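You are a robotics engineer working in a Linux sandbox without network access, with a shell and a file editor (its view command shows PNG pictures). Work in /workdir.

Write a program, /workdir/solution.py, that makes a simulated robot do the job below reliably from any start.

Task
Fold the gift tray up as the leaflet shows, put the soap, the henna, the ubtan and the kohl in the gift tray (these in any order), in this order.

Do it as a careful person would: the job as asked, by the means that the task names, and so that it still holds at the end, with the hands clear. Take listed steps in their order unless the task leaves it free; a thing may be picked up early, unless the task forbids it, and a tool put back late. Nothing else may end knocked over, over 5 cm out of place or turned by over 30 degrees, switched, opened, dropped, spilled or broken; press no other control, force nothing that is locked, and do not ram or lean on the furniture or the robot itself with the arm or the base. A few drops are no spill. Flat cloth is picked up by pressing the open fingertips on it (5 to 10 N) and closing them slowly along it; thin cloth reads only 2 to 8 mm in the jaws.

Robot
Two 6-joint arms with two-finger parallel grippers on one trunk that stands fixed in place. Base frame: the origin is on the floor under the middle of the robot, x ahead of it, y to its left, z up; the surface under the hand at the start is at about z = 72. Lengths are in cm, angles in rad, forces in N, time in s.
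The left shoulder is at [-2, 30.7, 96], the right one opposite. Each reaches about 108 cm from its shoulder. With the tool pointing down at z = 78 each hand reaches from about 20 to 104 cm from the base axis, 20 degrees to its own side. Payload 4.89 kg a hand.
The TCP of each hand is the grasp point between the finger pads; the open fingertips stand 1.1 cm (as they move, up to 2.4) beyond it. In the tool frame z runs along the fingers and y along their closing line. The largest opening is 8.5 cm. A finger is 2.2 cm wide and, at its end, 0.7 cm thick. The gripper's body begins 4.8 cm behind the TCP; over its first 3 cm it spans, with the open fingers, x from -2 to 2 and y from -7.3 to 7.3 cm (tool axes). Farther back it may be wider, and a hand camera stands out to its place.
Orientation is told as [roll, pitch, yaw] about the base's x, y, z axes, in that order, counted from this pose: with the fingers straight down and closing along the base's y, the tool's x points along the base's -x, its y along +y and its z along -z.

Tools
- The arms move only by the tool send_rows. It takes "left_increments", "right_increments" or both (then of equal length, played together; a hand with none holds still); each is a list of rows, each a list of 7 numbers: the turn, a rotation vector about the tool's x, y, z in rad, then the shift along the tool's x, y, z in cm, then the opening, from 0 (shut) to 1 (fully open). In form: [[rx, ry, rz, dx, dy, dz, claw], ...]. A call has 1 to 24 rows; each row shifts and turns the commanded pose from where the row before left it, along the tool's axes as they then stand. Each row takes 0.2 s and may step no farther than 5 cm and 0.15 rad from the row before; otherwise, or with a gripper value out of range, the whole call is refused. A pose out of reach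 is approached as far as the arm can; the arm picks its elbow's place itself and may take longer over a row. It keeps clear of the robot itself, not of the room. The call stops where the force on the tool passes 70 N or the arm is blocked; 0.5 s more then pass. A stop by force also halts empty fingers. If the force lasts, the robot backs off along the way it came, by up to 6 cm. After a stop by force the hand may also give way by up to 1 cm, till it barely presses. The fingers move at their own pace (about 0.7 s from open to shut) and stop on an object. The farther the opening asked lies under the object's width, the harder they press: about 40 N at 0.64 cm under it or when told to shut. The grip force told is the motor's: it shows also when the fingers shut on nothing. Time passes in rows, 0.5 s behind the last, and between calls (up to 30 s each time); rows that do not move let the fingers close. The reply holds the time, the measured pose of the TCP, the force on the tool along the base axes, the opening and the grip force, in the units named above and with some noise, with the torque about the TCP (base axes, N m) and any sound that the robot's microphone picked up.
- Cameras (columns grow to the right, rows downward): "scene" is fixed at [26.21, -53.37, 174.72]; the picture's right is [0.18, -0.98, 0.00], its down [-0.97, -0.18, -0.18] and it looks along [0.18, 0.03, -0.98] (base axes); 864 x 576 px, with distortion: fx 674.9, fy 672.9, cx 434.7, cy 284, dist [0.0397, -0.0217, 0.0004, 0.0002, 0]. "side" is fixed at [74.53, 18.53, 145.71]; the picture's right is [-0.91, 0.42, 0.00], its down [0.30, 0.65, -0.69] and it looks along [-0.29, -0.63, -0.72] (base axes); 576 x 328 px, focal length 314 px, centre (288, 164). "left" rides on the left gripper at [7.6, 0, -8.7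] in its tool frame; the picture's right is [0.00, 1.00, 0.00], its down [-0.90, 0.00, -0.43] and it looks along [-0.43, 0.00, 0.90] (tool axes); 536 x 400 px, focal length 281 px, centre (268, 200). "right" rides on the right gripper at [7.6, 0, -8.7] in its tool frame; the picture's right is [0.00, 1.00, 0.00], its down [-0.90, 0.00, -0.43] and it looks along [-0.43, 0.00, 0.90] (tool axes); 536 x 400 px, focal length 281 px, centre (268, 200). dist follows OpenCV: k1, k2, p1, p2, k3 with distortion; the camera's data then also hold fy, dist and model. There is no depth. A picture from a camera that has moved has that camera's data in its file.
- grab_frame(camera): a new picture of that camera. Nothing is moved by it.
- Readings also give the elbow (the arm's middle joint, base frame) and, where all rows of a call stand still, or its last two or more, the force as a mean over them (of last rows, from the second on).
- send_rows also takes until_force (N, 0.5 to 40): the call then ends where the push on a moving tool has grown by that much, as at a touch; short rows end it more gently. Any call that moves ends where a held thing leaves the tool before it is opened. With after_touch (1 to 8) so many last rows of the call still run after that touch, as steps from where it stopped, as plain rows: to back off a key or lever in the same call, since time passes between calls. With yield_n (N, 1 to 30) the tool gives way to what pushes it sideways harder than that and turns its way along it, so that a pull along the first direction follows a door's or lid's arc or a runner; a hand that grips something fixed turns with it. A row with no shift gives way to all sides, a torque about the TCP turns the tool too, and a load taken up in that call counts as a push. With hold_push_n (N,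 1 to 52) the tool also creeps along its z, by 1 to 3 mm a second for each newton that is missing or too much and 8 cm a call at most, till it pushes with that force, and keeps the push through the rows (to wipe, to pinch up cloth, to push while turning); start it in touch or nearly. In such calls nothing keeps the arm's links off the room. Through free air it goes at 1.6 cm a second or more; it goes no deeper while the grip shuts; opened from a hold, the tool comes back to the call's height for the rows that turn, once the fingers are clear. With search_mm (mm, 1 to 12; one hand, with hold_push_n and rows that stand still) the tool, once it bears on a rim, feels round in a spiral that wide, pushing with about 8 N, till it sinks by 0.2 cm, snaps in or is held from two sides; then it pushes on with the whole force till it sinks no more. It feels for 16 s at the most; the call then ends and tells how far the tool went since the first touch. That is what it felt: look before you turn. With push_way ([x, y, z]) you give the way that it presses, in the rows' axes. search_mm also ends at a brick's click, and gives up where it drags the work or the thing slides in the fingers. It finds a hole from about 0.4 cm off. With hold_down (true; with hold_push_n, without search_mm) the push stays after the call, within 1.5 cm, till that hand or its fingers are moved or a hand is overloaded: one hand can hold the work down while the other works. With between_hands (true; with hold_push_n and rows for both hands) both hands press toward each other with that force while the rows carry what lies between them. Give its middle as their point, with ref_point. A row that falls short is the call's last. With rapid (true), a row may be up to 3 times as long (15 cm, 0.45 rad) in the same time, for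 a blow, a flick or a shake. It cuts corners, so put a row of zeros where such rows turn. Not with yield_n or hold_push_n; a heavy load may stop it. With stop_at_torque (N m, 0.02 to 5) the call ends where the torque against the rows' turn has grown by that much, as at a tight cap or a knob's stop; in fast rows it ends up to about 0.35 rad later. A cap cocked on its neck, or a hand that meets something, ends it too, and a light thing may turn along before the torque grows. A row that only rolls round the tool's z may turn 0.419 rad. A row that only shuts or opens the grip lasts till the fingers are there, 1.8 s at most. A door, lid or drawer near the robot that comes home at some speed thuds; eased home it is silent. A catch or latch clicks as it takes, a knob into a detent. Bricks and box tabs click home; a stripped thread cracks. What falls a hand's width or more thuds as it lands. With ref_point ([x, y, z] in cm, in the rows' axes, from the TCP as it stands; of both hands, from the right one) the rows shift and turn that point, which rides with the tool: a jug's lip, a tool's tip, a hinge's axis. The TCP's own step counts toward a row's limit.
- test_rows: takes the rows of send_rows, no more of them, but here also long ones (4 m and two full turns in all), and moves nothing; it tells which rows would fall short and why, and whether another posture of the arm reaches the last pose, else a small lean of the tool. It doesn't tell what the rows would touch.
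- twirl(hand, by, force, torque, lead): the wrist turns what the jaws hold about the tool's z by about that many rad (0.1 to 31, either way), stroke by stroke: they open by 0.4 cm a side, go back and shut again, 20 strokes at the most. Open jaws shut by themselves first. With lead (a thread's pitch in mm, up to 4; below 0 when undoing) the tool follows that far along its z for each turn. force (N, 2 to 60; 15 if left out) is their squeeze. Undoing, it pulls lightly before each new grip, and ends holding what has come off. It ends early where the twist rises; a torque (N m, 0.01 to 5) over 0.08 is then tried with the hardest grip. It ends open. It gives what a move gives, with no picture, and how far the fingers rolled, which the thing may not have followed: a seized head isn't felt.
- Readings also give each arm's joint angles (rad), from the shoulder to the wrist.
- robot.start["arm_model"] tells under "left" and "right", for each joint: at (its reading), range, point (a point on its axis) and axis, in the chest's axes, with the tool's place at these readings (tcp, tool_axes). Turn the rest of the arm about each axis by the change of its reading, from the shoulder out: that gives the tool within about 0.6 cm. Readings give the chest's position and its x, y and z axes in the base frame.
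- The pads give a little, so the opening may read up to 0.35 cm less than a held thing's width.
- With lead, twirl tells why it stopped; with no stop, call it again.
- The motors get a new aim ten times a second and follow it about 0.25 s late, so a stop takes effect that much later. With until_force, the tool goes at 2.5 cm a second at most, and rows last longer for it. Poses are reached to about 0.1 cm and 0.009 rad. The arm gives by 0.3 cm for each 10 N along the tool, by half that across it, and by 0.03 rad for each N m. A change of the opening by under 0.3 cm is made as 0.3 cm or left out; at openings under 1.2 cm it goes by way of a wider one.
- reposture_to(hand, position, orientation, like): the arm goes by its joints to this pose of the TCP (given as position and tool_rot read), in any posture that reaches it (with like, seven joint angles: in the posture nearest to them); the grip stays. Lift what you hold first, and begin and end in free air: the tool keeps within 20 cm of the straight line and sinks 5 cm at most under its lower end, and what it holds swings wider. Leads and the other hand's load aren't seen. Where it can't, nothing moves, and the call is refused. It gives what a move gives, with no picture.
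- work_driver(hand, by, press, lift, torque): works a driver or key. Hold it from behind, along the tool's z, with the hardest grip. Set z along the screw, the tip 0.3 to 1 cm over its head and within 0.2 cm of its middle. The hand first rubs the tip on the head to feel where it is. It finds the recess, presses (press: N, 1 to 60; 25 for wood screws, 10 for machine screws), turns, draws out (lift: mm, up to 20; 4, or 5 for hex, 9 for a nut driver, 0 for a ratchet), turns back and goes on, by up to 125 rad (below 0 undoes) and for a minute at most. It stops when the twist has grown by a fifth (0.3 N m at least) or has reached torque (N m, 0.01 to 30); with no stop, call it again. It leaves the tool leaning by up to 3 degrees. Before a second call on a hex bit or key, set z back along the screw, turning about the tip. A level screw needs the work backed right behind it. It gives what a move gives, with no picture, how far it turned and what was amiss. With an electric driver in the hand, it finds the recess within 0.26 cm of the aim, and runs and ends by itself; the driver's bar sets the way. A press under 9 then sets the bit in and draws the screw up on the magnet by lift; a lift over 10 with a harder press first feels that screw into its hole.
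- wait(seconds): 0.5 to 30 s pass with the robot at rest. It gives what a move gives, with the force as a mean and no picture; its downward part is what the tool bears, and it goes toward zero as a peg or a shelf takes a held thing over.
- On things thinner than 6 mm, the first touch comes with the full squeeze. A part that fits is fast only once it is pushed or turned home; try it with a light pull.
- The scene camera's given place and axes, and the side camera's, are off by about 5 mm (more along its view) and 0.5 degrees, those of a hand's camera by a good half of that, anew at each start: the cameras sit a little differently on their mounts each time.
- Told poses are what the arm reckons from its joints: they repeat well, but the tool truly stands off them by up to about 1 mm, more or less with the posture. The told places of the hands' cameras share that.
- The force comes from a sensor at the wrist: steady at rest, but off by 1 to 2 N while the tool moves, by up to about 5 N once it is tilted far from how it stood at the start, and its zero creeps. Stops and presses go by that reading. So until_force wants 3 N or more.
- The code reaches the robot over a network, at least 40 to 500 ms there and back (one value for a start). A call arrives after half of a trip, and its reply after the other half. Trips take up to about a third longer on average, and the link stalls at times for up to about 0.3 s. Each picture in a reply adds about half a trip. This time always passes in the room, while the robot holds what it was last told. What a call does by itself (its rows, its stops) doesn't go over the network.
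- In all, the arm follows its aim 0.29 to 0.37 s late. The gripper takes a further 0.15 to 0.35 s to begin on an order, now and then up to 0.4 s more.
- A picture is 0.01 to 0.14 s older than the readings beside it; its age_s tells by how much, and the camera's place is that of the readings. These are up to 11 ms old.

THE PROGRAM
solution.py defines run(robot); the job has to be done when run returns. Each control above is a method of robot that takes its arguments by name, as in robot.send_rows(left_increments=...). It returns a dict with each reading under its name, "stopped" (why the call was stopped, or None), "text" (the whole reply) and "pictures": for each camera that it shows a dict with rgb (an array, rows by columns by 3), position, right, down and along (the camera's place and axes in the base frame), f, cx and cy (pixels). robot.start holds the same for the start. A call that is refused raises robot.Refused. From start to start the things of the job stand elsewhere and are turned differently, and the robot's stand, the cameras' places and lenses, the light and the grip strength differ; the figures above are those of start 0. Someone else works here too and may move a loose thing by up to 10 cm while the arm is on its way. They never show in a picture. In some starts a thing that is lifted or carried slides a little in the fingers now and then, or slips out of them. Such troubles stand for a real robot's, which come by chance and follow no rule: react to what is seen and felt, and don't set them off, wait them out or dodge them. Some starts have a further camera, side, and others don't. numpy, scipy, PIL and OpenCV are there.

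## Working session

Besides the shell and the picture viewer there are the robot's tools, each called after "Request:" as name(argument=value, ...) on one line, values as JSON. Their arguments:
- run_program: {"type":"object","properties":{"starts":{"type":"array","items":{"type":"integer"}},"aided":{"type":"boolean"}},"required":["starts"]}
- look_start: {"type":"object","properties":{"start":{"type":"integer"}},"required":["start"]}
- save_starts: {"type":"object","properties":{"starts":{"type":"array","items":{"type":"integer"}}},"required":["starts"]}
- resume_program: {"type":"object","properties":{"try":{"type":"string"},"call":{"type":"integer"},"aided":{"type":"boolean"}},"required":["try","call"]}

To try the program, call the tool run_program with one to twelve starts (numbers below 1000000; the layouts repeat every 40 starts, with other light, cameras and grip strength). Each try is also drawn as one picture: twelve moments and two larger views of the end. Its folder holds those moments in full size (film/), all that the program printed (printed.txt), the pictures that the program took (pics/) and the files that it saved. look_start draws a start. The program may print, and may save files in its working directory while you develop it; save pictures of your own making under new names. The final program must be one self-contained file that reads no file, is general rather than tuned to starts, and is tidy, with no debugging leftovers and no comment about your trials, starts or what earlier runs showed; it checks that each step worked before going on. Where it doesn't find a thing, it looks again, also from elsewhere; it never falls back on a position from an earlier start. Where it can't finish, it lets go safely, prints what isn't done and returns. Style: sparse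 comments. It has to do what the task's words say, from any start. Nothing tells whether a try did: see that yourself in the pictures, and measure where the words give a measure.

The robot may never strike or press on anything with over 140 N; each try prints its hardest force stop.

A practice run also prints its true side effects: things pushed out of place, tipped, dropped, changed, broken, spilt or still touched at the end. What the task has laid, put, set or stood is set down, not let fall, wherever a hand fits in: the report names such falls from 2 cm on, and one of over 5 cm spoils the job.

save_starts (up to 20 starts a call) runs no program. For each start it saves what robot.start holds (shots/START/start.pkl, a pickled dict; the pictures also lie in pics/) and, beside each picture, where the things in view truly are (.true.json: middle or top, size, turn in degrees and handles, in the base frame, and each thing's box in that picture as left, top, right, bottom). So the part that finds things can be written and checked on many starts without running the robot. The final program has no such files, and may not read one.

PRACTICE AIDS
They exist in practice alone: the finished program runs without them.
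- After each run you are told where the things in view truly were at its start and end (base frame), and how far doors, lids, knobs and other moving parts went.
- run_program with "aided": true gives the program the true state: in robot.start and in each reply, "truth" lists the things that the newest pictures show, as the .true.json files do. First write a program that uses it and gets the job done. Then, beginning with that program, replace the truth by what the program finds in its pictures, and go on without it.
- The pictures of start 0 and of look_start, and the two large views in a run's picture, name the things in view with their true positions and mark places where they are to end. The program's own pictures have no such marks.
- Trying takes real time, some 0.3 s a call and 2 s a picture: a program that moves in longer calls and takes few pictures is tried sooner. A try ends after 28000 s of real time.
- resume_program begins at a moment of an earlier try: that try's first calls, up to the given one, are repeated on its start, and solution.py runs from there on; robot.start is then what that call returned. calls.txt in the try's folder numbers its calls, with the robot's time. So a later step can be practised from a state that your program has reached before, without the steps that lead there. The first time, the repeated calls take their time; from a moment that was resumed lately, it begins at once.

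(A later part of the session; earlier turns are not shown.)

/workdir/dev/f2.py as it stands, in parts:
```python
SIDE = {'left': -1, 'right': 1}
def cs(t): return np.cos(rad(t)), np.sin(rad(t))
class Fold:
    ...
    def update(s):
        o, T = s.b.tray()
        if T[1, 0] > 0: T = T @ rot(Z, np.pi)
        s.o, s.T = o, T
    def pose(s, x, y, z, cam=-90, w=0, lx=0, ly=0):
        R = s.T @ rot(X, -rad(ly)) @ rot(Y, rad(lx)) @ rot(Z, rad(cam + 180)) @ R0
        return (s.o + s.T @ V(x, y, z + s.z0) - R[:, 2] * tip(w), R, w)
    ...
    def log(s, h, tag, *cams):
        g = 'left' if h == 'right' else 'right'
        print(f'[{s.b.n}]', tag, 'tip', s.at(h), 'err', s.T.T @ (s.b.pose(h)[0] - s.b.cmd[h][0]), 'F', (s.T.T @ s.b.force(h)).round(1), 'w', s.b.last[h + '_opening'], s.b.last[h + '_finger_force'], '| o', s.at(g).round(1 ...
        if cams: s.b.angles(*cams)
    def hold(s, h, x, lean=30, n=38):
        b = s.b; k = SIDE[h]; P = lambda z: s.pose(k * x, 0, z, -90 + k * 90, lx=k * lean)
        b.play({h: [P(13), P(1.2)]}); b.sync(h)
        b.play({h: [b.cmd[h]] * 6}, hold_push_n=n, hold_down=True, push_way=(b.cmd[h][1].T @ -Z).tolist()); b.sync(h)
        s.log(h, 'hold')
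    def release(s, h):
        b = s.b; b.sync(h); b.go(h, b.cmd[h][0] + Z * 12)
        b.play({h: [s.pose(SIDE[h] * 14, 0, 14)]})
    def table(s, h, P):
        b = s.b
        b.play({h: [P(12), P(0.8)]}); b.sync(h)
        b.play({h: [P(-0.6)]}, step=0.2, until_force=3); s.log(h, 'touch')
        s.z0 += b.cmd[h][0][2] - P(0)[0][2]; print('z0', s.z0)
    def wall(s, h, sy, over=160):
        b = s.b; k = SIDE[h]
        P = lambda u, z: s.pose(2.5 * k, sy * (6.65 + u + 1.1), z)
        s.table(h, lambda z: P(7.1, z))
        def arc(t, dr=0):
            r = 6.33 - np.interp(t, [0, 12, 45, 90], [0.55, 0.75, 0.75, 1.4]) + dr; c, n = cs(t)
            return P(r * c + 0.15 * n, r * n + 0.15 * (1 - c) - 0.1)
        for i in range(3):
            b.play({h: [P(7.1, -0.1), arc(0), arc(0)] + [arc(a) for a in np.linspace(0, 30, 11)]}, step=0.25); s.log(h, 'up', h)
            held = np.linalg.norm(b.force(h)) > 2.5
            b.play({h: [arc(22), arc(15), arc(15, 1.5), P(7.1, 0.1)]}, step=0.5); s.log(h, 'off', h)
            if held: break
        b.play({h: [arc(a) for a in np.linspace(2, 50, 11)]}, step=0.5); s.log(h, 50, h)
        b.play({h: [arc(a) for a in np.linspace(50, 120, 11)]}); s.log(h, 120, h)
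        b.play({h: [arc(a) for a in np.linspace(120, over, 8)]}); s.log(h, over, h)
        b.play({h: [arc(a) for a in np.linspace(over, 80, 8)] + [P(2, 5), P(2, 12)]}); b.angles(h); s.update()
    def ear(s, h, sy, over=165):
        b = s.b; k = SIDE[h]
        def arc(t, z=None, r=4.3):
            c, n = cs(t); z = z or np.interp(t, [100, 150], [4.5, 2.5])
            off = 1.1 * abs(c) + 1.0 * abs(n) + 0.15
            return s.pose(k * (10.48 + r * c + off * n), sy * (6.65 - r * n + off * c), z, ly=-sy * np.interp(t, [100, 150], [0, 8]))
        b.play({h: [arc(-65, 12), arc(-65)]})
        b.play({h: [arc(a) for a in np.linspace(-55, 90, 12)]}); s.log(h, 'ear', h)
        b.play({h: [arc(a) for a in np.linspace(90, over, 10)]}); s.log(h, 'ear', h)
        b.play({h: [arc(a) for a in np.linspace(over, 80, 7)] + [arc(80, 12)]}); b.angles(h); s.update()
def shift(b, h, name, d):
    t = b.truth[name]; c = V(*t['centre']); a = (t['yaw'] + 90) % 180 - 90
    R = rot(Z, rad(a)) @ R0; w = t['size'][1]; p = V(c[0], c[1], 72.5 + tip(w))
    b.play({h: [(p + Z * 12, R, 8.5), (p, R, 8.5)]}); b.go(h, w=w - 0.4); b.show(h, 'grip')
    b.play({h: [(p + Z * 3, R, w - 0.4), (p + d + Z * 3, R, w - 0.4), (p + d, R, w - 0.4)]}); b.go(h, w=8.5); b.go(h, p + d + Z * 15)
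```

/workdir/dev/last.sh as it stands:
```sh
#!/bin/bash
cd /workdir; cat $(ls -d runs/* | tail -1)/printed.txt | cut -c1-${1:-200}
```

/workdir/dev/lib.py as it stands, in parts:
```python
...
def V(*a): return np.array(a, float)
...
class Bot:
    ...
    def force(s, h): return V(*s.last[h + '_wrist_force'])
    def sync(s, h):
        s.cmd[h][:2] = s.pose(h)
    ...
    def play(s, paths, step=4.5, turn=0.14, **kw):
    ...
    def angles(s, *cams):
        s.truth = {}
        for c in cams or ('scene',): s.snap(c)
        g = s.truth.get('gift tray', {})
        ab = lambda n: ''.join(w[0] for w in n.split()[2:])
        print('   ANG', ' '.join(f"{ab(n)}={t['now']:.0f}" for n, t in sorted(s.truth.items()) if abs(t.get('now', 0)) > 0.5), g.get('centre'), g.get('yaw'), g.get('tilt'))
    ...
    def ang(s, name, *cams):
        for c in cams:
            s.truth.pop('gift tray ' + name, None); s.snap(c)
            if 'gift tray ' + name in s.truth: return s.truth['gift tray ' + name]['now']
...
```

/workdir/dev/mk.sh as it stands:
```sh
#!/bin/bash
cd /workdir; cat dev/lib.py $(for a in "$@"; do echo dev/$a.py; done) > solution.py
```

Request:
run_program(starts=[13], aided=true)

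```text
start 13: the program ran to its end; ended at 151 s after 74 calls; force stops 0; side effects: gift tray is still touched; gift tray back is still touched; picture: runs/018_start13/film.png
truly, at the start (base frame, cm): gift tray middle [59.5, -19.4, 72.1], turned -51.0 degrees; soap middle [32.0, 5.9, 73.3], turned -109.0 degrees; gift tray inside top [59.8, -19.1, 72.3], turned -51.0 degrees; henna middle [69.1, -45.8, 73.1], turned -159.0 degrees; ubtan middle [53.8, 25.0, 73.5], turned -159.0 degrees; kohl middle [91.5, -38.4, 73.1], turned 4.0 degrees; gift tray left back ear middle [58.7, -2.8, 72.1], turned to 0.0 degrees (shut 90.0, open 0.0); gift tray left wall top middle [48.6, -5.7, 72.1], turned to 0.0 degrees (shut 90.0, open 0.0); gift tray left inner wall middle [46.5, -3.0, 72.1], turned to 0.0 degrees (shut 90.0, open 0.0); gift tray left outer wall middle [50.8, -8.4, 72.1], turned to 0.0 degrees (shut 90.0, open 0.0); gift tray back wall middle [67.2, -13.3, 72.1], turned to 0.0 degrees (shut 90.0, open 0.0); leaflet middle [86.2, -11.5, 85.3], turned -57.0 degrees; gift tray right front ear middle [60.3, -36.0, 72.1], turned to 0.0 degrees (shut 90.0, open 0.0); gift tray right wall top middle [70.4, -33.1, 72.1], turned to 0.0 degrees (shut 90.0, open 0.0); gift tray right inner wall middle [72.5, -35.7, 72.1], turned to 0.0 degrees (shut 90.0, open 0.0); gift tray right outer wall middle [68.2, -30.3, 72.1], turned to 0.0 degrees (shut 90.0, open 0.0)
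truly, at the end (base frame, cm): gift tray middle [58.6, -19.9, 72.1], turned -69.0 degrees; soap middle [32.0, 5.9, 73.3], turned -109.0 degrees; gift tray inside top [59.0, -19.7, 72.3], turned -69.0 degrees; henna middle [77.2, -54.9, 73.1], turned -159.0 degrees; ubtan middle [53.8, 25.0, 73.5], turned -159.0 degrees; kohl middle [91.5, -38.4, 73.1], turned 4.0 degrees; gift tray back wall middle [62.7, -18.3, 74.4], turned to 134.9 degrees (shut 90.0, open 0.0); gift tray front wall middle [49.5, -23.4, 72.2], turned to 0.1 degrees (shut 90.0, open 0.0); gift tray left outer wall middle [53.5, -6.8, 72.2], turned to 0.0 degrees (shut 90.0, open 0.0); gift tray left back ear middle [58.0, -5.6, 74.3], turned to -1.3 degrees (shut 90.0, open 0.0); gift tray right back ear middle [67.8, -30.8, 74.3], turned to -1.3 degrees (shut 90.0, open 0.0); gift tray left front ear middle [44.7, -10.8, 72.2], turned to 0.1 degrees (shut 90.0, open 0.0); gift tray left wall top middle [52.2, -3.6, 72.2], turned to -0.0 degrees (shut 90.0, open 0.0); gift tray right outer wall middle [63.7, -32.9, 72.2], turned to 0.1 degrees (shut 90.0, open 0.0); gift tray right wall top middle [65.0, -36.1, 72.2], turned to 0.2 degrees (shut 90.0, open 0.0); gift tray left inner wall middle [51.0, -0.4, 72.2], turned to -0.0 degrees (shut 90.0, open 0.0)
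truly, parts that move: gift tray left back ear turns from 90 (shut) to 0 (open) degrees: 0 at the start, -1.3 to 0.1 on the way, -1.3 at the end; gift tray left wall top turns from 90 (shut) to 0 (open) degrees: 0 at the start, 0 to 0 on the way, -0 at the end; gift tray left inner wall turns from 90 (shut) to 0 (open) degrees: 0 at the start, 0 to 0 on the way, -0 at the end; gift tray left outer wall turns from 90 (shut) to 0 (open) degrees: 0 at the start, 0 to 0.1 on the way, 0 at the end; gift tray back wall turns from 90 (shut) to 0 (open) degrees: 0 at the start, 0 to 134.9 on the way, 134.9 at the end; gift tray right front ear turns from 90 (shut) to 0 (open) degrees: 0 at the start, 0 to 0.2 on the way, 0.2 at the end; gift tray right wall top turns from 90 (shut) to 0 (open) degrees: 0 at the start, 0 to 0.2 on the way, 0.2 at the end; gift tray right inner wall turns from 90 (shut) to 0 (open) degrees: 0 at the start, 0 to 0 on the way, 0 at the end
.9, -19.3, 72.1] -50.0 0
   ANG  [59.9, -19.3, 72.1] -50.0 0
[35] touch tip [ 2.53 14.88  0.02] err [0. 0. 0.] F [ 0.4 -0.2  1.8] w 0.0 34.5 | o [-2.5 -0.   0.7] [-5.  3. 38.]
z0 0.008321924470067188
[37] up tip [ 2.47 12.61  2.69] err [-0.04 -0.04 -0.02] F [-0.4  0.5 -0.3] w 0.0 34.6 | o [-2.5 -0.3  0.7] [-7. -2. 39.]
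   ANG  [59.7, -19.5, 72.1] -51.0 0
[39] off tip [ 2.5  14.81  0.09] err [-0.01 -0.03 -0.01] F [-0.6  0.4  0.4] w 0.0 34.3 | o [-2.5 -0.3  0.7] [-6. -2. 38.]
   ANG  [59.7, -19.5, 72.1] -51.0 0
[42] up tip [ 2.44 12.61  2.67] err [-0.07 -0.05 -0.04] F [-0.4  0.5 -0.5] w 0.0 34.4 | o [-2.5 -0.3  0.7] [-6. -3. 38.]
   ANG  [59.7, -19.5, 72.1] -51.0 0
[44] off tip [ 2.44 14.75  0.11] err [-0.07 -0.09  0.01] F [0.  0.6 0.4] w 0.0 34.3 | o [-2.5 -0.3  0.7] [-7. -3. 39.]
   ANG  [59.7, -19.5, 72.1] -51.0 0
[47] up tip [ 2.51 12.98  2.8 ] err [-0.01  0.29  0.09] F [ 1.  13.4  0.6] w 0.0 32.6 | o [-2.5 -0.3  0.7] [-5. -4. 38.]
   ANG bw=26 [59.7, -19.6, 72.1] -52.0 0
[49] off tip [ 2.47 14.73  0.09] err [-0.04 -0.11 -0.01] F [-0.1  0.6  0.2] w 0.0 34.8 | o [-2.5 -0.3  0.7] [-5. -4. 38.]
   ANG bw=10 [59.7, -19.6, 72.1] -52.0 0
[51] 50 tip [ 2.38 11.47  4.19] err [-0.13  0.06  0.02] F [-1.4  5.6 -0.6] w 0.0 33.4 | o [-2.5 -0.3  0.7] [-5. -3. 38.]
   ANG bw=50 [59.7, -19.6, 72.1] -52.0 0
[53] 120 tip [2.42 5.87 4.81] err [-0.09  0.41  0.42] F [ 0.2 15.5  5.7] w 0.0 33.2 | o [-2.4 -0.3  0.7] [-5. -8. 38.]
   ANG bw=108 [59.6, -19.6, 72.1] -52.0 0
[55] 165 tip [2.5  4.35 3.97] err [-0.03  1.23  2.5 ] F [-3.1 28.  46.5] w 0.0 33.7 | o [-2.5 -0.9  0.7] [ -2. -24.  35.]
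   ANG bw=122 [59.1, -19.8, 72.1] -55.0 0
   ANG bw=122 [59.3, -19.5, 72.1] -57.0 0
[60] ear tip [11.49 -2.44  4.48] err [-0.16 -0.08 -0.02] F [ 0.2  0.5 -0.4] w 0.0 34.5 | o [-2.3 -0.1  0.7] [ -1. -12.  38.]
   ANG bw=122 [59.3, -19.5, 72.1] -57.0 0
[62] ear tip [ 6.81 -3.83  2.46] err [-0.15 -0.1  -0.04] F [-0.8  0.5 -0.1] w 0.0 34.7 | o [-2.3 -0.1  0.7] [ -1. -11.  38.]
   ANG bw=122 [59.3, -19.5, 72.1] -57.0 0
   ANG bw=122 [59.3, -19.5, 72.1] -57.0 0
[67] ear tip [11.88  2.63  4.95] err [0.21 0.26 0.45] F [ 8.3 10.6  6.1] w 0.0 32.5 | o [-2.5 -0.3  0.7] [ -9. -14.  38.]
   ANG bw=126 rbe=1 [58.7, -19.6, 72.1] -63.0 0
[69] ear tip [6.47 4.53 2.75] err [-0.04  0.    0.25] F [3.  2.4 4.4] w 0.0 34.4 | o [-2.5 -0.2  0.7] [-10. -13.  38.]
   ANG bw=131 [58.7, -19.5, 72.1] -64.0 0
   ANG bw=135 lbe=-1 rbe=-1 [58.6, -19.9, 72.1] -69.0 0
   ANG bw=135 lbe=-1 rbe=-1 [58.6, -19.9, 72.1] -69.0 0
```

```bash
cd /workdir && dev/last.sh
```

```text
[2] grip right p [ 69.1  -45.75  74.64] err [0.   0.05 0.02] rerr [0.001, -0.003, 0.001] w 5.04 4.6 F [0.2 0.3 0. ] T [-0.02, 0.01, -0.01] g 16.4
[8] hold tip [-2.47  0.06  0.71] err [0. 0. 0.] F [-8.1 -2.  37.2] w 0.0 32.7 | o [15.  -0.  22.1] [-0.  0. -0.]
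[10] touch tip [  2.46 -14.85  -0.01] err [0. 0. 0.] F [0.2 0.5 1.7] w 0.0 34.9 | o [-2.5  0.1  0.7] [-8. -2. 37.]
z0 -0.011678075529943044
[12] up tip [  2.51 -12.6    2.64] err [ 0.02  0.06 -0.07] F [-0.1  0.1 -0.5] w 0.0 34.5 | o [-2.4  0.2  0.7] [-7.  2. 36.]
   ANG fw=1 [59.8, -19.3, 72.1] -51.0 0
[14] off tip [  2.52 -14.84   0.07] err [ 0.03  0.01 -0.03] F [-0.1  0.2  0.3] w 0.0 34.3 | o [-2.4  0.2  0.7] [-7.  2. 37.]
   ANG fw=1 [59.8, -19.3, 72.1] -51.0 0
[17] up tip [  2.51 -12.58   2.68] err [ 0.01  0.08 -0.03] F [-0.2 -0.1 -0.5] w 0.0 34.5 | o [-2.4  0.3  0.7] [-7.  3. 38.]
   ANG  [59.9, -19.2, 72.1] -50.0 0
[19] off tip [  2.52 -14.82   0.06] err [ 0.02  0.03 -0.04] F [-0.   0.3 -0.1] w 0.0 34.7 | o [-2.4  0.3  0.7] [-7.  2. 38.]
   ANG  [59.9, -19.2, 72.1] -50.0 0
[22] up tip [  2.51 -12.55   2.67] err [ 0.01  0.1  -0.04] F [-0.2  0.1 -0.6] w 0.0 34.6 | o [-2.4  0.3  0.7] [-6.  3. 38.]
   ANG  [59.9, -19.2, 72.1] -50.0 0
[24] off tip [  2.55 -14.8    0.12] err [0.05 0.05 0.02] F [-0.1  0.6  0.2] w 0.0 34.4 | o [-2.4  0.3  0.7] [-6.  2. 38.]
   ANG  [59.9, -19.2, 72.1] -50.0 0
[26] 50 tip [  2.56 -11.35   4.16] err [ 0.06  0.05 -0.01] F [-0.1  0.2 -0.3] w 0.0 34.8 | o [-2.4  0.3  0.7] [-6.  3. 37.]
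   ANG  [59.9, -19.3, 72.1] -50.0 0
[28] 120 tip [ 2.51 -5.35  4.35] err [ 0.01  0.06 -0.04] F [-0.1  0.2  0. ] w 0.0 34.9 | o [-2.4  0.3  0.7] [-5.  2. 38.]
   ANG  [59.9, -19.3, 72.1] -50.0 0
[30] 160 tip [ 2.52 -3.1   1.83] err [ 0.02  0.07 -0.05] F [-0.5  0.  -0.1] w 0.0 34.6 | o [-2.4  0.3  0.7] [-5.  2. 38.]
   ANG  [59.9, -19.3, 72.1] -50.0 0
   ANG  [59.9, -19.3, 72.1] -50.0 0
[35] touch tip [ 2.53 14.88  0.02] err [0. 0. 0.] F [ 0.4 -0.2  1.8] w 0.0 34.5 | o [-2.5 -0.   0.7] [-5.  3. 38.]
z0 0.008321924470067188
[37] up tip [ 2.47 12.61  2.69] err [-0.04 -0.04 -0.02] F [-0.4  0.5 -0.3] w 0.0 34.6 | o [-2.5 -0.3  0.7] [-7. -2. 39.]
   ANG  [59.7, -19.5, 72.1] -51.0 0
[39] off tip [ 2.5  14.81  0.09] err [-0.01 -0.03 -0.01] F [-0.6  0.4  0.4] w 0.0 34.3 | o [-2.5 -0.3  0.7] [-6. -2. 38.]
   ANG  [59.7, -19.5, 72.1] -51.0 0
[42] up tip [ 2.44 12.61  2.67] err [-0.07 -0.05 -0.04] F [-0.4  0.5 -0.5] w 0.0 34.4 | o [-2.5 -0.3  0.7] [-6. -3. 38.]
   ANG  [59.7, -19.5, 72.1] -51.0 0
[44] off tip [ 2.44 14.75  0.11] err [-0.07 -0.09  0.01] F [0.  0.6 0.4] w 0.0 34.3 | o [-2.5 -0.3  0.7] [-7. -3. 39.]
   ANG  [59.7, -19.5, 72.1] -51.0 0
[47] up tip [ 2.51 12.98  2.8 ] err [-0.01  0.29  0.09] F [ 1.  13.4  0.6] w 0.0 32.6 | o [-2.5 -0.3  0.7] [-5. -4. 38.]
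   ANG bw=26 [59.7, -19.6, 72.1] -52.0 0
[49] off tip [ 2.47 14.73  0.09] err [-0.04 -0.11 -0.01] F [-0.1  0.6  0.2] w 0.0 34.8 | o [-2.5 -0.3  0.7] [-5. -4. 38.]
   ANG bw=10 [59.7, -19.6, 72.1] -52.0 0
[51] 50 tip [ 2.38 11.47  4.19] err [-0.13  0.06  0.02] F [-1.4  5.6 -0.6] w 0.0 33.4 | o [-2.5 -0.3  0.7] [-5. -3. 38.]
   ANG bw=50 [59.7, -19.6, 72.1] -52.0 0
[53] 120 tip [2.42 5.87 4.81] err [-0.09  0.41  0.42] F [ 0.2 15.5  5.7] w 0.0 33.2 | o [-2.4 -0.3  0.7] [-5. -8. 38.]
   ANG bw=108 [59.6, -19.6, 72.1] -52.0 0
[55] 165 tip [2.5  4.35 3.97] err [-0.03  1.23  2.5 ] F [-3.1 28.  46.5] w 0.0 33.7 | o [-2.5 -0.9  0.7] [ -2. -24.  35.]
   ANG bw=122 [59.1, -19.8, 72.1] -55.0 0
   ANG bw=122 [59.3, -19.5, 72.1] -57.0 0
[60] ear tip [11.49 -2.44  4.48] err [-0.16 -0.08 -0.02] F [ 0.2  0.5 -0.4] w 0.0 34.5 | o [-2.3 -0.1  0.7] [ -1. -12.  38.]
   ANG bw=122 [59.3, -19.5, 72.1] -57.0 0
[62] ear tip [ 6.81 -3.83  2.46] err [-0.15 -0.1  -0.04] F [-0.8  0.5 -0.1] w 0.0 34.7 | o [-2.3 -0.1  0.7] [ -1. -11.  38.]
   ANG bw=122 [59.3, -19.5, 72.1] -57.0 0
   ANG bw=122 [59.3, -19.5, 72.1] -57.0 0
[67] ear tip [11.88  2.63  4.95] err [0.21 0.26 0.45] F [ 8.3 10.6  6.1] w 0.0 32.5 | o [-2.5 -0.3  0.7] [ -9. -14.  38.]
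   ANG bw=126 rbe=1 [58.7, -19.6, 72.1] -63.0 0
[69] ear tip [6.47 4.53 2.75] err [-0.04  0.    0.25] F [3.  2.4 4.4] w 0.0 34.4 | o [-2.5 -0.2  0.7] [-10. -13.  38.]
   ANG bw=131 [58.7, -19.5, 72.1] -64.0 0
   ANG bw=135 lbe=-1 rbe=-1 [58.6, -19.9, 72.1] -69.0 0
   ANG bw=135 lbe=-1 rbe=-1 [58.6, -19.9, 72.1] -69.0 0
```

View /workdir/runs/018_start13/film.png

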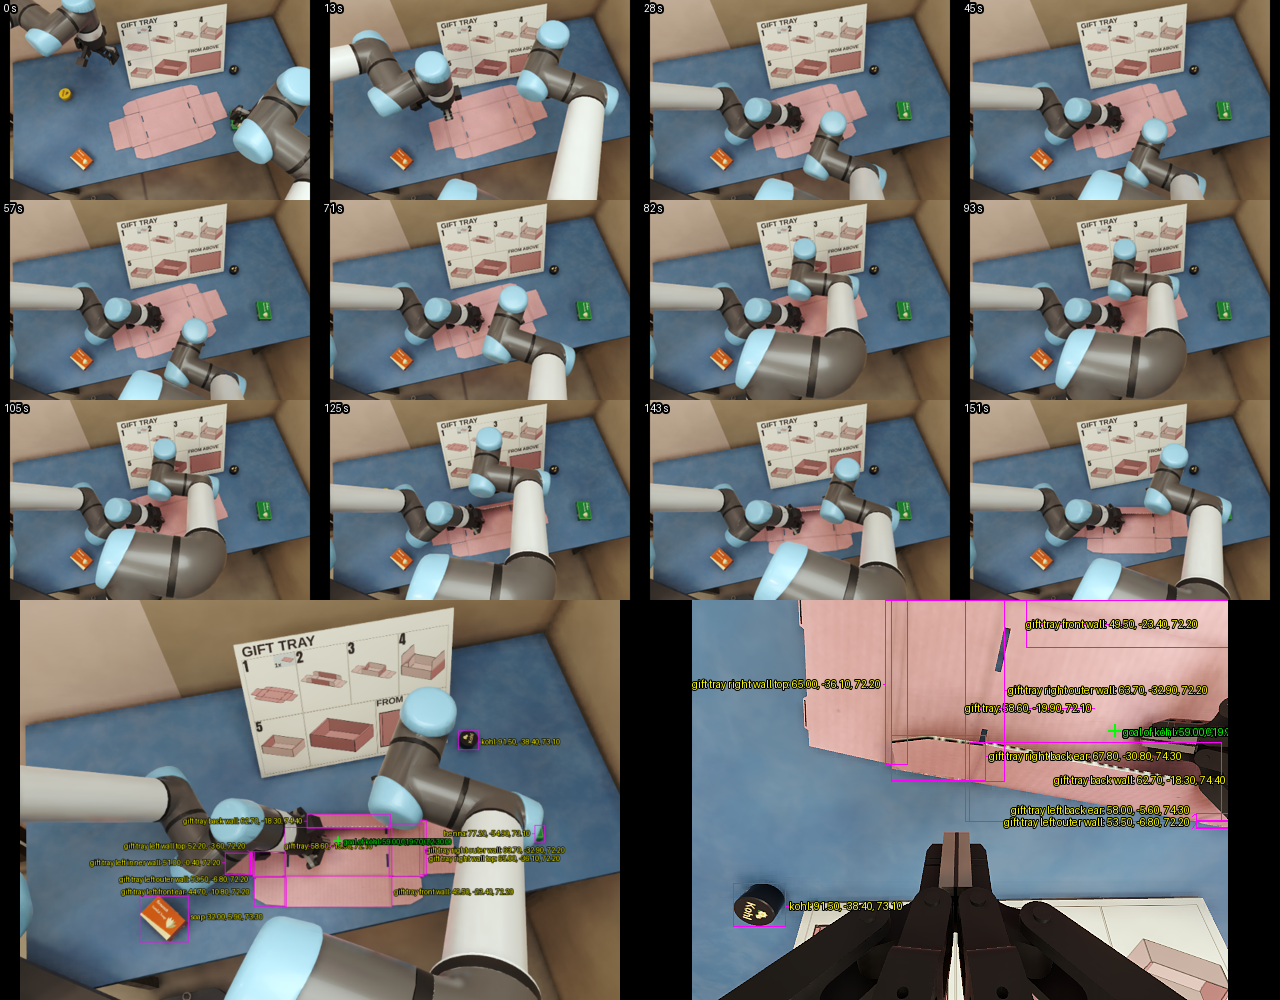

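```bash
cd /workdir
python - <<'EOF'
import re
s=open('/workdir/dev/f2.py').read()
a=s.index("    def hold(s"); b=s.index("    def release(s")
s=s[:a]+'''    def hold(s, h, x, y, lean=25, n=40, z=13):
        b = s.b; k = SIDE[h]; P = lambda z: s.pose(k * x, y, z, lx=k * lean)
        b.sync(h); b.play({h: [(b.cmd[h][0] + Z * 2, *b.cmd[h][1:]), P(z), P(1.2)]}); b.sync(h)
        b.play({h: [b.cmd[h]] * 6}, hold_push_n=n, hold_down=True, push_way=(b.cmd[h][1].T @ -Z).tolist()); b.sync(h)
        s.log(h, 'hold')
    def preload(s, h, P, u, out, n):
        b = s.b
        for i in range(5):
            b.play({h: [P(u)]}, step=0.25); F = b.force(h) @ s.T @ out; s.log(h, f'pre {u:.2f}')
            if F > n - 2: break
            u -= min(0.45, (n - F) / 25)
        return u, u + (b.pose(h)[0] - b.cmd[h][0]) @ s.T @ out
'''+s[b:]
a=s.index("    def wall(s"); b=s.index("    def ear(s")
s=s[:a]+'''    def wall(s, h, sy, over=160):
        b = s.b; k = SIDE[h]; x = -1.5; du = 0
        P = lambda u, z: s.pose(x * k, sy * (6.65 + u + 1.1), z)
        s.table(h, lambda z: P(7.1, z))
        def arc(t, r):
            c, n = cs(t)
            return P(du + r * c + 0.15 * n, r * n + 0.15 * (1 - c) - 0.1)
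        for i in range(3):
            u, um = s.preload(h, lambda u: P(u, -0.1), 6.0, sy * Y, 15)
            du = um + 0.05 - 6.33; r = u - du - 0.1
            b.play({h: [arc(a, r) for a in np.linspace(0, 30, 11)]}, step=0.35); s.log(h, f'up {du:.2f} {r:.2f}', h)
            held = np.linalg.norm(b.force(h)) > 2.5
            b.play({h: [arc(22, r), arc(15, r), arc(15, 7.3), arc(1, 7.5)]}, step=0.5); s.log(h, 'off', h)
            if held: break
        x = 5; A = lambda t: arc(t, np.interp(t, [0, 45, 90], [5.7, 5.5, 4.9]))
        b.play({h: [arc(2, 7.5)]}, step=2)
        b.play({h: [A(a) for a in np.linspace(2, 50, 11)]}, step=0.5); s.log(h, 50, h)
        b.play({h: [A(a) for a in np.linspace(50, 120, 11)]}); s.log(h, 120, h)
        b.play({h: [A(a) for a in np.linspace(120, over, 8)]}); s.log(h, over, h)
        b.play({h: [A(a) for a in np.linspace(over, 80, 8)] + [P(2, 5), P(2, 12)]}); b.angles(h); s.update()
'''+s[b:]
open('/workdir/dev/f2.py','w').write(s)
EOF
cat > dev/e9.py <<'EOF'
def run(robot):
    b = Bot(robot); f = Fold(b)
    shift(b, 'right', 'henna', V(8, -9, 0))
    b.play({'left': [f.pose(-15, 0, 22)], 'right': [f.pose(15, 0, 22)]}); b.sync('left'); b.sync('right')
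    f.hold('left', 4.5, 1.8)
    f.wall('right', -1, 160)
    b.play({'right': [f.pose(9, 0, 12), f.pose(8, 13, 12)]})
    f.hold('left', 4.5, -1.8, z=2)
    f.wall('right', 1, 165)
    f.ear('right', -1, 160)
    f.ear('right', 1, 170)
    b.angles('scene', 'side')
EOF
dev/mk.sh f2 e9
```

```text
(no output)
```

Request:
run_program(starts=[13], aided=true)

```text
start 13: the program ran to its end; ended at 166 s after 95 calls; force stops 0; side effects: gift tray is still touched; picture: runs/019_start13/film.png
truly, at the start (base frame, cm): gift tray middle [59.5, -19.4, 72.1], turned -51.0 degrees; soap middle [32.0, 5.9, 73.3], turned -109.0 degrees; gift tray inside top [59.8, -19.1, 72.3], turned -51.0 degrees; henna middle [69.1, -45.8, 73.1], turned -159.0 degrees; ubtan middle [53.8, 25.0, 73.5], turned -159.0 degrees; kohl middle [91.5, -38.4, 73.1], turned 4.0 degrees; gift tray left back ear middle [58.7, -2.8, 72.1], turned to 0.0 degrees (shut 90.0, open 0.0); gift tray left wall top middle [48.6, -5.7, 72.1], turned to 0.0 degrees (shut 90.0, open 0.0); gift tray left inner wall middle [46.5, -3.0, 72.1], turned to 0.0 degrees (shut 90.0, open 0.0); gift tray left outer wall middle [50.8, -8.4, 72.1], turned to 0.0 degrees (shut 90.0, open 0.0); gift tray back wall middle [67.2, -13.3, 72.1], turned to 0.0 degrees (shut 90.0, open 0.0); leaflet middle [86.2, -11.5, 85.3], turned -57.0 degrees; gift tray right front ear middle [60.3, -36.0, 72.1], turned to 0.0 degrees (shut 90.0, open 0.0); gift tray right wall top middle [70.4, -33.1, 72.1], turned to 0.0 degrees (shut 90.0, open 0.0); gift tray right inner wall middle [72.5, -35.7, 72.1], turned to 0.0 degrees (shut 90.0, open 0.0); gift tray right outer wall middle [68.2, -30.3, 72.1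], turned to 0.0 degrees (shut 90.0, open 0.0)
truly, at the end (base frame, cm): gift tray middle [57.8, -21.4, 72.1], turned -49.0 degrees; soap middle [32.0, 5.9, 73.3], turned -109.0 degrees; gift tray inside top [58.1, -21.1, 72.3], turned -49.0 degrees; henna middle [77.1, -54.9, 73.1], turned -159.0 degrees; ubtan middle [53.8, 25.0, 73.5], turned -159.0 degrees; kohl middle [91.5, -38.4, 73.1], turned 4.0 degrees; gift tray left outer wall middle [48.6, -10.8, 72.2], turned to 0.0 degrees (shut 90.0, open 0.0); gift tray front wall middle [52.4, -26.1, 75.3], turned to 80.0 degrees (shut 90.0, open 0.0); gift tray back wall middle [65.2, -14.9, 72.2], turned to 1.0 degrees (shut 90.0, open 0.0); gift tray left back ear middle [56.2, -4.8, 72.2], turned to 0.0 degrees (shut 90.0, open 0.0); gift tray left wall top middle [46.3, -8.2, 72.2], turned to -0.0 degrees (shut 90.0, open 0.0); gift tray left front ear middle [42.7, -17.1, 74.9], turned to -28.0 degrees (shut 90.0, open 0.0); gift tray right front ear middle [61.7, -32.4, 75.6], turned to 82.6 degrees (shut 90.0, open 0.0); gift tray right outer wall middle [67.0, -31.9, 72.1], turned to -0.0 degrees (shut 90.0, open 0.0); gift tray right wall top middle [69.3, -34.5, 72.2], turned to 0.1 degrees (shut 90.0, open 0.0); gift tray left inner wall middle [44.0, -5.6, 72.2], turned to -0.0 degrees (shut 90.0, open 0.0)
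truly, parts that move: gift tray left back ear turns from 90 (shut) to 0 (open) degrees: 0 at the start, 0 to 0.1 on the way, 0 at the end; gift tray left wall top turns from 90 (shut) to 0 (open) degrees: 0 at the start, 0 to 0 on the way, -0 at the end; gift tray left inner wall turns from 90 (shut) to 0 (open) degrees: 0 at the start, 0 to 0 on the way, -0 at the end; gift tray left outer wall turns from 90 (shut) to 0 (open) degrees: 0 at the start, 0 to 0.1 on the way, 0 at the end; gift tray back wall turns from 90 (shut) to 0 (open) degrees: 0 at the start, 0 to 1 on the way, 1 at the end; gift tray right front ear turns from 90 (shut) to 0 (open) degrees: 0 at the start, -48.3 to 155.9 on the way, 82.6 at the end; gift tray right wall top turns from 90 (shut) to 0 (open) degrees: 0 at the start, 0 to 0.1 on the way, 0.1 at the end; gift tray right inner wall turns from 90 (shut) to 0 (open) degrees: 0 at the start, 0 to 0 on the way, -0 at the end
[57.9, -21.3, 72.1] -49.0 0
[62] pre 6.00 tip [-1.53 13.64  0.01] err [-0.04 -0.12  0.11] F [ 0.2 -1.8  2.9] w 0.0 34.7 | o [-4.4 -1.9  0.2] [-4.  5. 39.]
[63] pre 5.55 tip [-1.58 13.33  0.02] err [-0.09  0.02  0.12] F [-0.   2.3  3.5] w 0.0 35.2 | o [-4.4 -1.9  0.2] [-4.  6. 40.]
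[64] pre 5.10 tip [-1.5  12.86  0.01] err [-0.01  0.    0.11] F [-0.9  2.5  2.8] w 0.0 34.5 | o [-4.4 -1.9  0.2] [-4.  6. 40.]
[65] pre 4.65 tip [-1.51 12.4   0.02] err [-0.02 -0.    0.12] F [-0.7  2.6  3.1] w 0.0 34.8 | o [-4.4 -1.9  0.2] [-4.  5. 40.]
[66] pre 4.20 tip [-1.49 11.99  0.01] err [-0.    0.03  0.11] F [-0.6  1.9  3. ] w 0.0 33.8 | o [-4.4 -1.9  0.2] [-4.  6. 40.]
[67] up -2.50 6.15 tip [-1.5  10.59  3.01] err [-0.01 -0.06  0.02] F [-0.3  0.5 -0.4] w 0.0 35.0 | o [-4.4 -1.9  0.2] [-4.  5. 39.]
   ANG fw=80 lfe=-28 [57.9, -21.3, 72.1] -49.0 0
[69] off tip [-1.52 12.65  0.03] err [-0.02 -0.11 -0.  ] F [-0.4  0.2  0.9] w 0.0 34.6 | o [-4.4 -1.9  0.2] [-4.  5. 39.]
   ANG fw=80 lfe=-28 [57.9, -21.3, 72.1] -49.0 0
[72] 50 tip [4.97 8.79 4.1 ] err [-0.04 -0.08 -0.02] F [-0.1  0.5 -0.4] w 0.0 34.6 | o [-4.4 -2.   0.2] [-4.  3. 40.]
   ANG bw=1 fw=80 lfe=-28 [57.7, -21.4, 72.1] -49.0 0
[74] 120 tip [5.02 2.81 4.34] err [ 0.01 -0.13 -0.03] F [-0.1  0.8 -0.1] w 0.0 35.1 | o [-4.4 -2.   0.2] [-5.  3. 40.]
   ANG bw=1 fw=80 lfe=-28 [57.7, -21.4, 72.1] -49.0 0
[76] 165 tip [5.01 0.45 1.42] err [ 0.   -0.1  -0.04] F [-0.2  0.3 -0.1] w 0.0 34.6 | o [-4.4 -2.   0.2] [-4.  3. 40.]
   ANG bw=1 fw=80 lfe=-28 rfe=-28 [57.7, -21.4, 72.1] -49.0 0
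   ANG bw=1 fw=80 lfe=-28 [57.7, -21.4, 72.1] -49.0 0
[81] ear tip [11.61 -2.39  4.46] err [-0.01 -0.04 -0.04] F [ 1.3 -0.2  0.4] w 0.0 35.1 | o [-4.5  1.3  0.2] [-4.  3. 40.]
   ANG bw=1 fw=92 lfe=-28 rfe=94 [57.8, -21.3, 72.1] -49.0 0
[83] ear tip [ 6.89 -3.83  2.49] err [-0.07 -0.08 -0.01] F [ 0.1  1.1 -0.3] w 0.0 34.4 | o [-4.5  1.3  0.2] [-4.  3. 40.]
   ANG bw=1 fw=80 lfe=-28 rfe=156 [57.8, -21.4, 72.1] -49.0 0
   ANG bw=1 fw=80 lfe=-28 rfe=83 [57.8, -21.4, 72.1] -49.0 0
[88] ear tip [11.62  2.23  4.47] err [-0.02 -0.12 -0.03] F [ 0.3  0.3 -0.3] w 0.0 35.1 | o [-4.6  1.3  0.2] [-3.  4. 39.]
   ANG bw=1 fw=80 rfe=83 [57.8, -21.4, 72.1] -49.0 0
[90] ear tip [6.48 4.41 2.51] err [-0.   -0.1   0.01] F [ 0.4 -0.5 -0.3] w 0.0 34.7 | o [-4.5  1.3  0.2] [-3.  4. 39.]
   ANG bw=1 fw=80 lfe=-28 rfe=83 [57.8, -21.4, 72.1] -49.0 0
   ANG bw=1 fw=80 lfe=-28 rfe=83 [57.8, -21.4, 72.1] -49.0 0
   ANG bw=1 fw=80 lfe=-28 rfe=83 [57.8, -21.4, 72.1] -49.0 0
```

```bash
cd /workdir && dev/last.sh | head -40
```

```text
[2] grip right p [ 69.12 -45.78  74.65] err [0.02 0.02 0.03] rerr [0.001, -0.003, 0.0] w 5.04 4.6 F [-0.3  0.3  0. ] T [-0.03, 0.0, -0.02] g 16.5
[8] hold tip [-4.42  1.83  0.23] err [0. 0. 0.] F [-9.7 -1.7 37.8] w 0.0 34.6 | o [14.9 -0.1 22.1] [ 0.  0. -0.]
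[10] touch tip [ -1.5  -14.84  -0.01] err [0. 0. 0.] F [ 0.2 -0.9  2.1] w 0.0 34.6 | o [-4.4  1.8  0.2] [-10.  -2.  40.]
z0 -0.011678075529943044
[11] pre 6.00 tip [ -1.48 -14.     0.  ] err [ 0.   -0.24  0.1 ] F [-0.5 -7.4  5.1] w 0.0 32.7 | o [-4.4  1.8  0.2] [-9. -2. 39.]
[12] pre 5.70 tip [ -1.48 -13.99   0.01] err [ 0.01 -0.51  0.11] F [  0.8 -15.1   7.2] w 0.0 33.2 | o [-4.4  1.8  0.2] [-9. -2. 39.]
[13] up -0.07 5.67 tip [ -1.56 -12.63   2.79] err [-0.06  0.03  0.04] F [-0.1  0.2 -0.3] w 0.0 34.6 | o [-4.4  2.   0.2] [-8.  2. 39.]
   ANG  [59.8, -19.3, 72.1] -51.0 0
[15] off tip [ -1.5  -15.16   0.03] err [-0.    0.03 -0.  ] F [-0.   0.1 -0.1] w 0.0 34.3 | o [-4.3  2.   0.2] [-8.  2. 39.]
   ANG  [59.8, -19.3, 72.1] -51.0 0
[17] pre 6.00 tip [ -1.51 -13.77   0.02] err [-0.01 -0.01  0.12] F [-0.6 -3.3  2.2] w 0.0 33.1 | o [-4.3  2.   0.2] [-8.  2. 39.]
[18] pre 5.55 tip [ -1.5  -13.76   0.03] err [-0.01 -0.42  0.13] F [  0.6 -14.4   4.6] w 0.0 32.8 | o [-4.3  2.   0.2] [-8.  2. 38.]
[19] up -0.31 5.76 tip [ -1.58 -12.45   2.85] err [-0.08  0.06  0.05] F [-0.4 -0.  -0.5] w 0.0 35.0 | o [-4.3  2.1  0.2] [-7.  4. 38.]
   ANG fw=1 [59.9, -19.3, 72.1] -51.0 0
[21] off tip [ -1.51 -14.82   0.06] err [-0.01  0.13  0.03] F [0.  0.2 0.3] w 0.0 34.8 | o [-4.3  2.1  0.2] [-7.  3. 39.]
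   ANG fw=1 [59.9, -19.3, 72.1] -51.0 0
[23] pre 6.00 tip [ -1.53 -13.7    0.01] err [-0.03  0.06  0.11] F [-0.2 -2.2  3.8] w 0.0 34.8 | o [-4.3  2.1  0.2] [-6.  4. 38.]
[24] pre 5.55 tip [ -1.53 -13.65   0.02] err [-0.03 -0.33  0.12] F [ -1.7 -11.3   7.2] w 0.0 32.9 | o [-4.3  2.1  0.2] [-6.  4. 38.]
[25] pre 5.40 tip [ -1.54 -13.62   0.03] err [-0.04 -0.43  0.13] F [ -0.8 -17.9   8.3] w 0.0 33.0 | o [-4.3  2.1  0.2] [-6.  4. 38.]
[26] up -0.45 5.75 tip [ -1.46 -12.9    2.77] err [ 0.03 -0.49 -0.03] F [  2.7 -18.    3.2] w 0.0 32.8 | o [-4.3  2.2  0.2] [-6.  5. 38.]
   ANG fw=26 [60.0, -19.3, 72.1] -51.0 0
[28] off tip [ -1.49 -14.71   0.02] err [ 0.01  0.1  -0.01] F [-0.5  0.3 -0.2] w 0.0 35.1 | o [-4.3  2.2  0.3] [-6.  5. 38.]
   ANG fw=10 [60.0, -19.3, 72.1] -51.0 0
[31] 50 tip [  5.04 -11.01   4.08] err [ 0.04 -0.08 -0.04] F [ 2.1 -6.2  1. ] w 0.0 32.7 | o [-4.2  2.2  0.3] [-5.  5. 38.]
   ANG fw=53 [60.1, -19.3, 72.1] -51.0 0
[33] 120 tip [ 4.98 -4.91  4.37] err [-0.03  0.08  0.  ] F [ 0.8 -2.9  2.8] w 0.0 32.9 | o [-4.2  2.2  0.3] [-5.  6. 38.]
   ANG fw=120 [60.1, -19.3, 72.1] -51.0 0
[35] 160 tip [ 5.   -3.01  2.59] err [-0.01 -0.24  0.72] F [ -2.  -16.8  20.1] w 0.0 33.1 | o [-4.2  2.2  0.3] [-6.  8. 39.]
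   ANG fw=153 lfe=-48 rfe=-48 [60.1, -19.3, 72.1] -51.0 0
   ANG fw=80 lfe=-29 rfe=-29 [60.1, -19.3, 72.1] -51.0 0
[41] hold tip [-4.48 -1.82  0.24] err [0. 0. 0.] F [-5.2  7.1 39.7] w 0.0 33.9 | o [ 8.  13.1 12. ] [-0.  1. -0.]
[43] touch tip [-1.51 14.9   0.01] err [0. 0. 0.] F [0.8 0.9 1.6] w 0.0 34.7 | o [-4.5 -1.8  0.2] [-5.  7. 40.]
z0 -0.001678075529937928
[44] pre 6.00 tip [-1.52 13.84  0.03] err [-0.03  0.08  0.13] F [-0.5  1.8  2.4] w 0.0 34.7 | o [-4.5 -1.8  0.2] [-5.  7. 40.]
[45] pre 5.55 tip [-1.56 13.36  0.  ] err [-0.07  0.05  0.1 ] F [0.  2.7 3.3] w 0.0 34.5 | o [-4.5 -1.8  0.2] [-5.  7. 40.]
[46] pre 5.10 tip [-1.5  12.96  0.  ] err [-0.   0.1  0.1] F [-0.9  2.7  3.5] w 0.0 34.3 | o [-4.5 -1.8  0.2] [-5.  7. 39.]
[47] pre 4.65 tip [-1.5  12.46  0.  ] err [-0.01  0.06  0.1 ] F [-0.3  2.8  2.8] w 0.0 34.2 | o [-4.5 -1.8  0.2] [-4.  7. 40.]
[48] pre 4.20 tip [-1.49 11.98  0.02] err [0.01 0.03 0.12] F [-0.7  1.9  3.2] w 0.0 34.3 | o [-4.5 -1.8  0.2] [-5.  7. 39.]
[49] up -2.50 6.15 tip [-1.54 10.62  3.01] err [-0.05 -0.03  0.01] F [ 0.1  0.9 -0.3] w 0.0 34.7 | o [-4.5 -1.8  0.2] [-4.  6. 40.]
   ANG fw=80 lfe=-28 [57.9, -21.3, 72.1] -49.0 0
```

```bash
cd /workdir && head -12 runs/019_start13/calls.txt | cut -c1-150; cat > dev/e10.py <<'EOF'
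def run(robot):
    b = Bot(robot); f = Fold(b); h = 'right'; sy = -1
    for mode, back in (('side', 0), ('side', 3), ('side', 0), ('side', 3)):
        c, n = cs(back)
        P = lambda u, z: f.pose(-2, sy * (6.65 + u + 1.1 * c), z + 1.1 * n, ly=sy * back)
        b.play({h: [P(7.3, 1), P(7.3, -0.1)]}, step=0.5); print(mode, back)
        u, um = f.preload(h, lambda u: P(u, -0.1), 6.0, sy * Y, 13)
        for z in (-0.05, 0.0, 0.05, 0.1, 0.15, 0.25, 0.35):
            b.play({h: [P(u, z)]}); f.log(h, z); print('      ang', b.ang('front wall', h))
        b.play({h: [P(u, 0), P(7.3, 0)]}, step=0.2); b.angles(h); f.update()
EOF
dev/mk.sh f2 e10
```

```text
1 2.6 s send_rows
2 5.0 s send_rows
3 6.8 s send_rows
4 8.6 s send_rows
5 10.3 s send_rows
6 12.3 s send_rows
7 14.8 s send_rows
8 16.9 s send_rows
9 20.4 s send_rows
10 22.6 s send_rows
11 24.5 s send_rows
12 25.8 s send_rows
```

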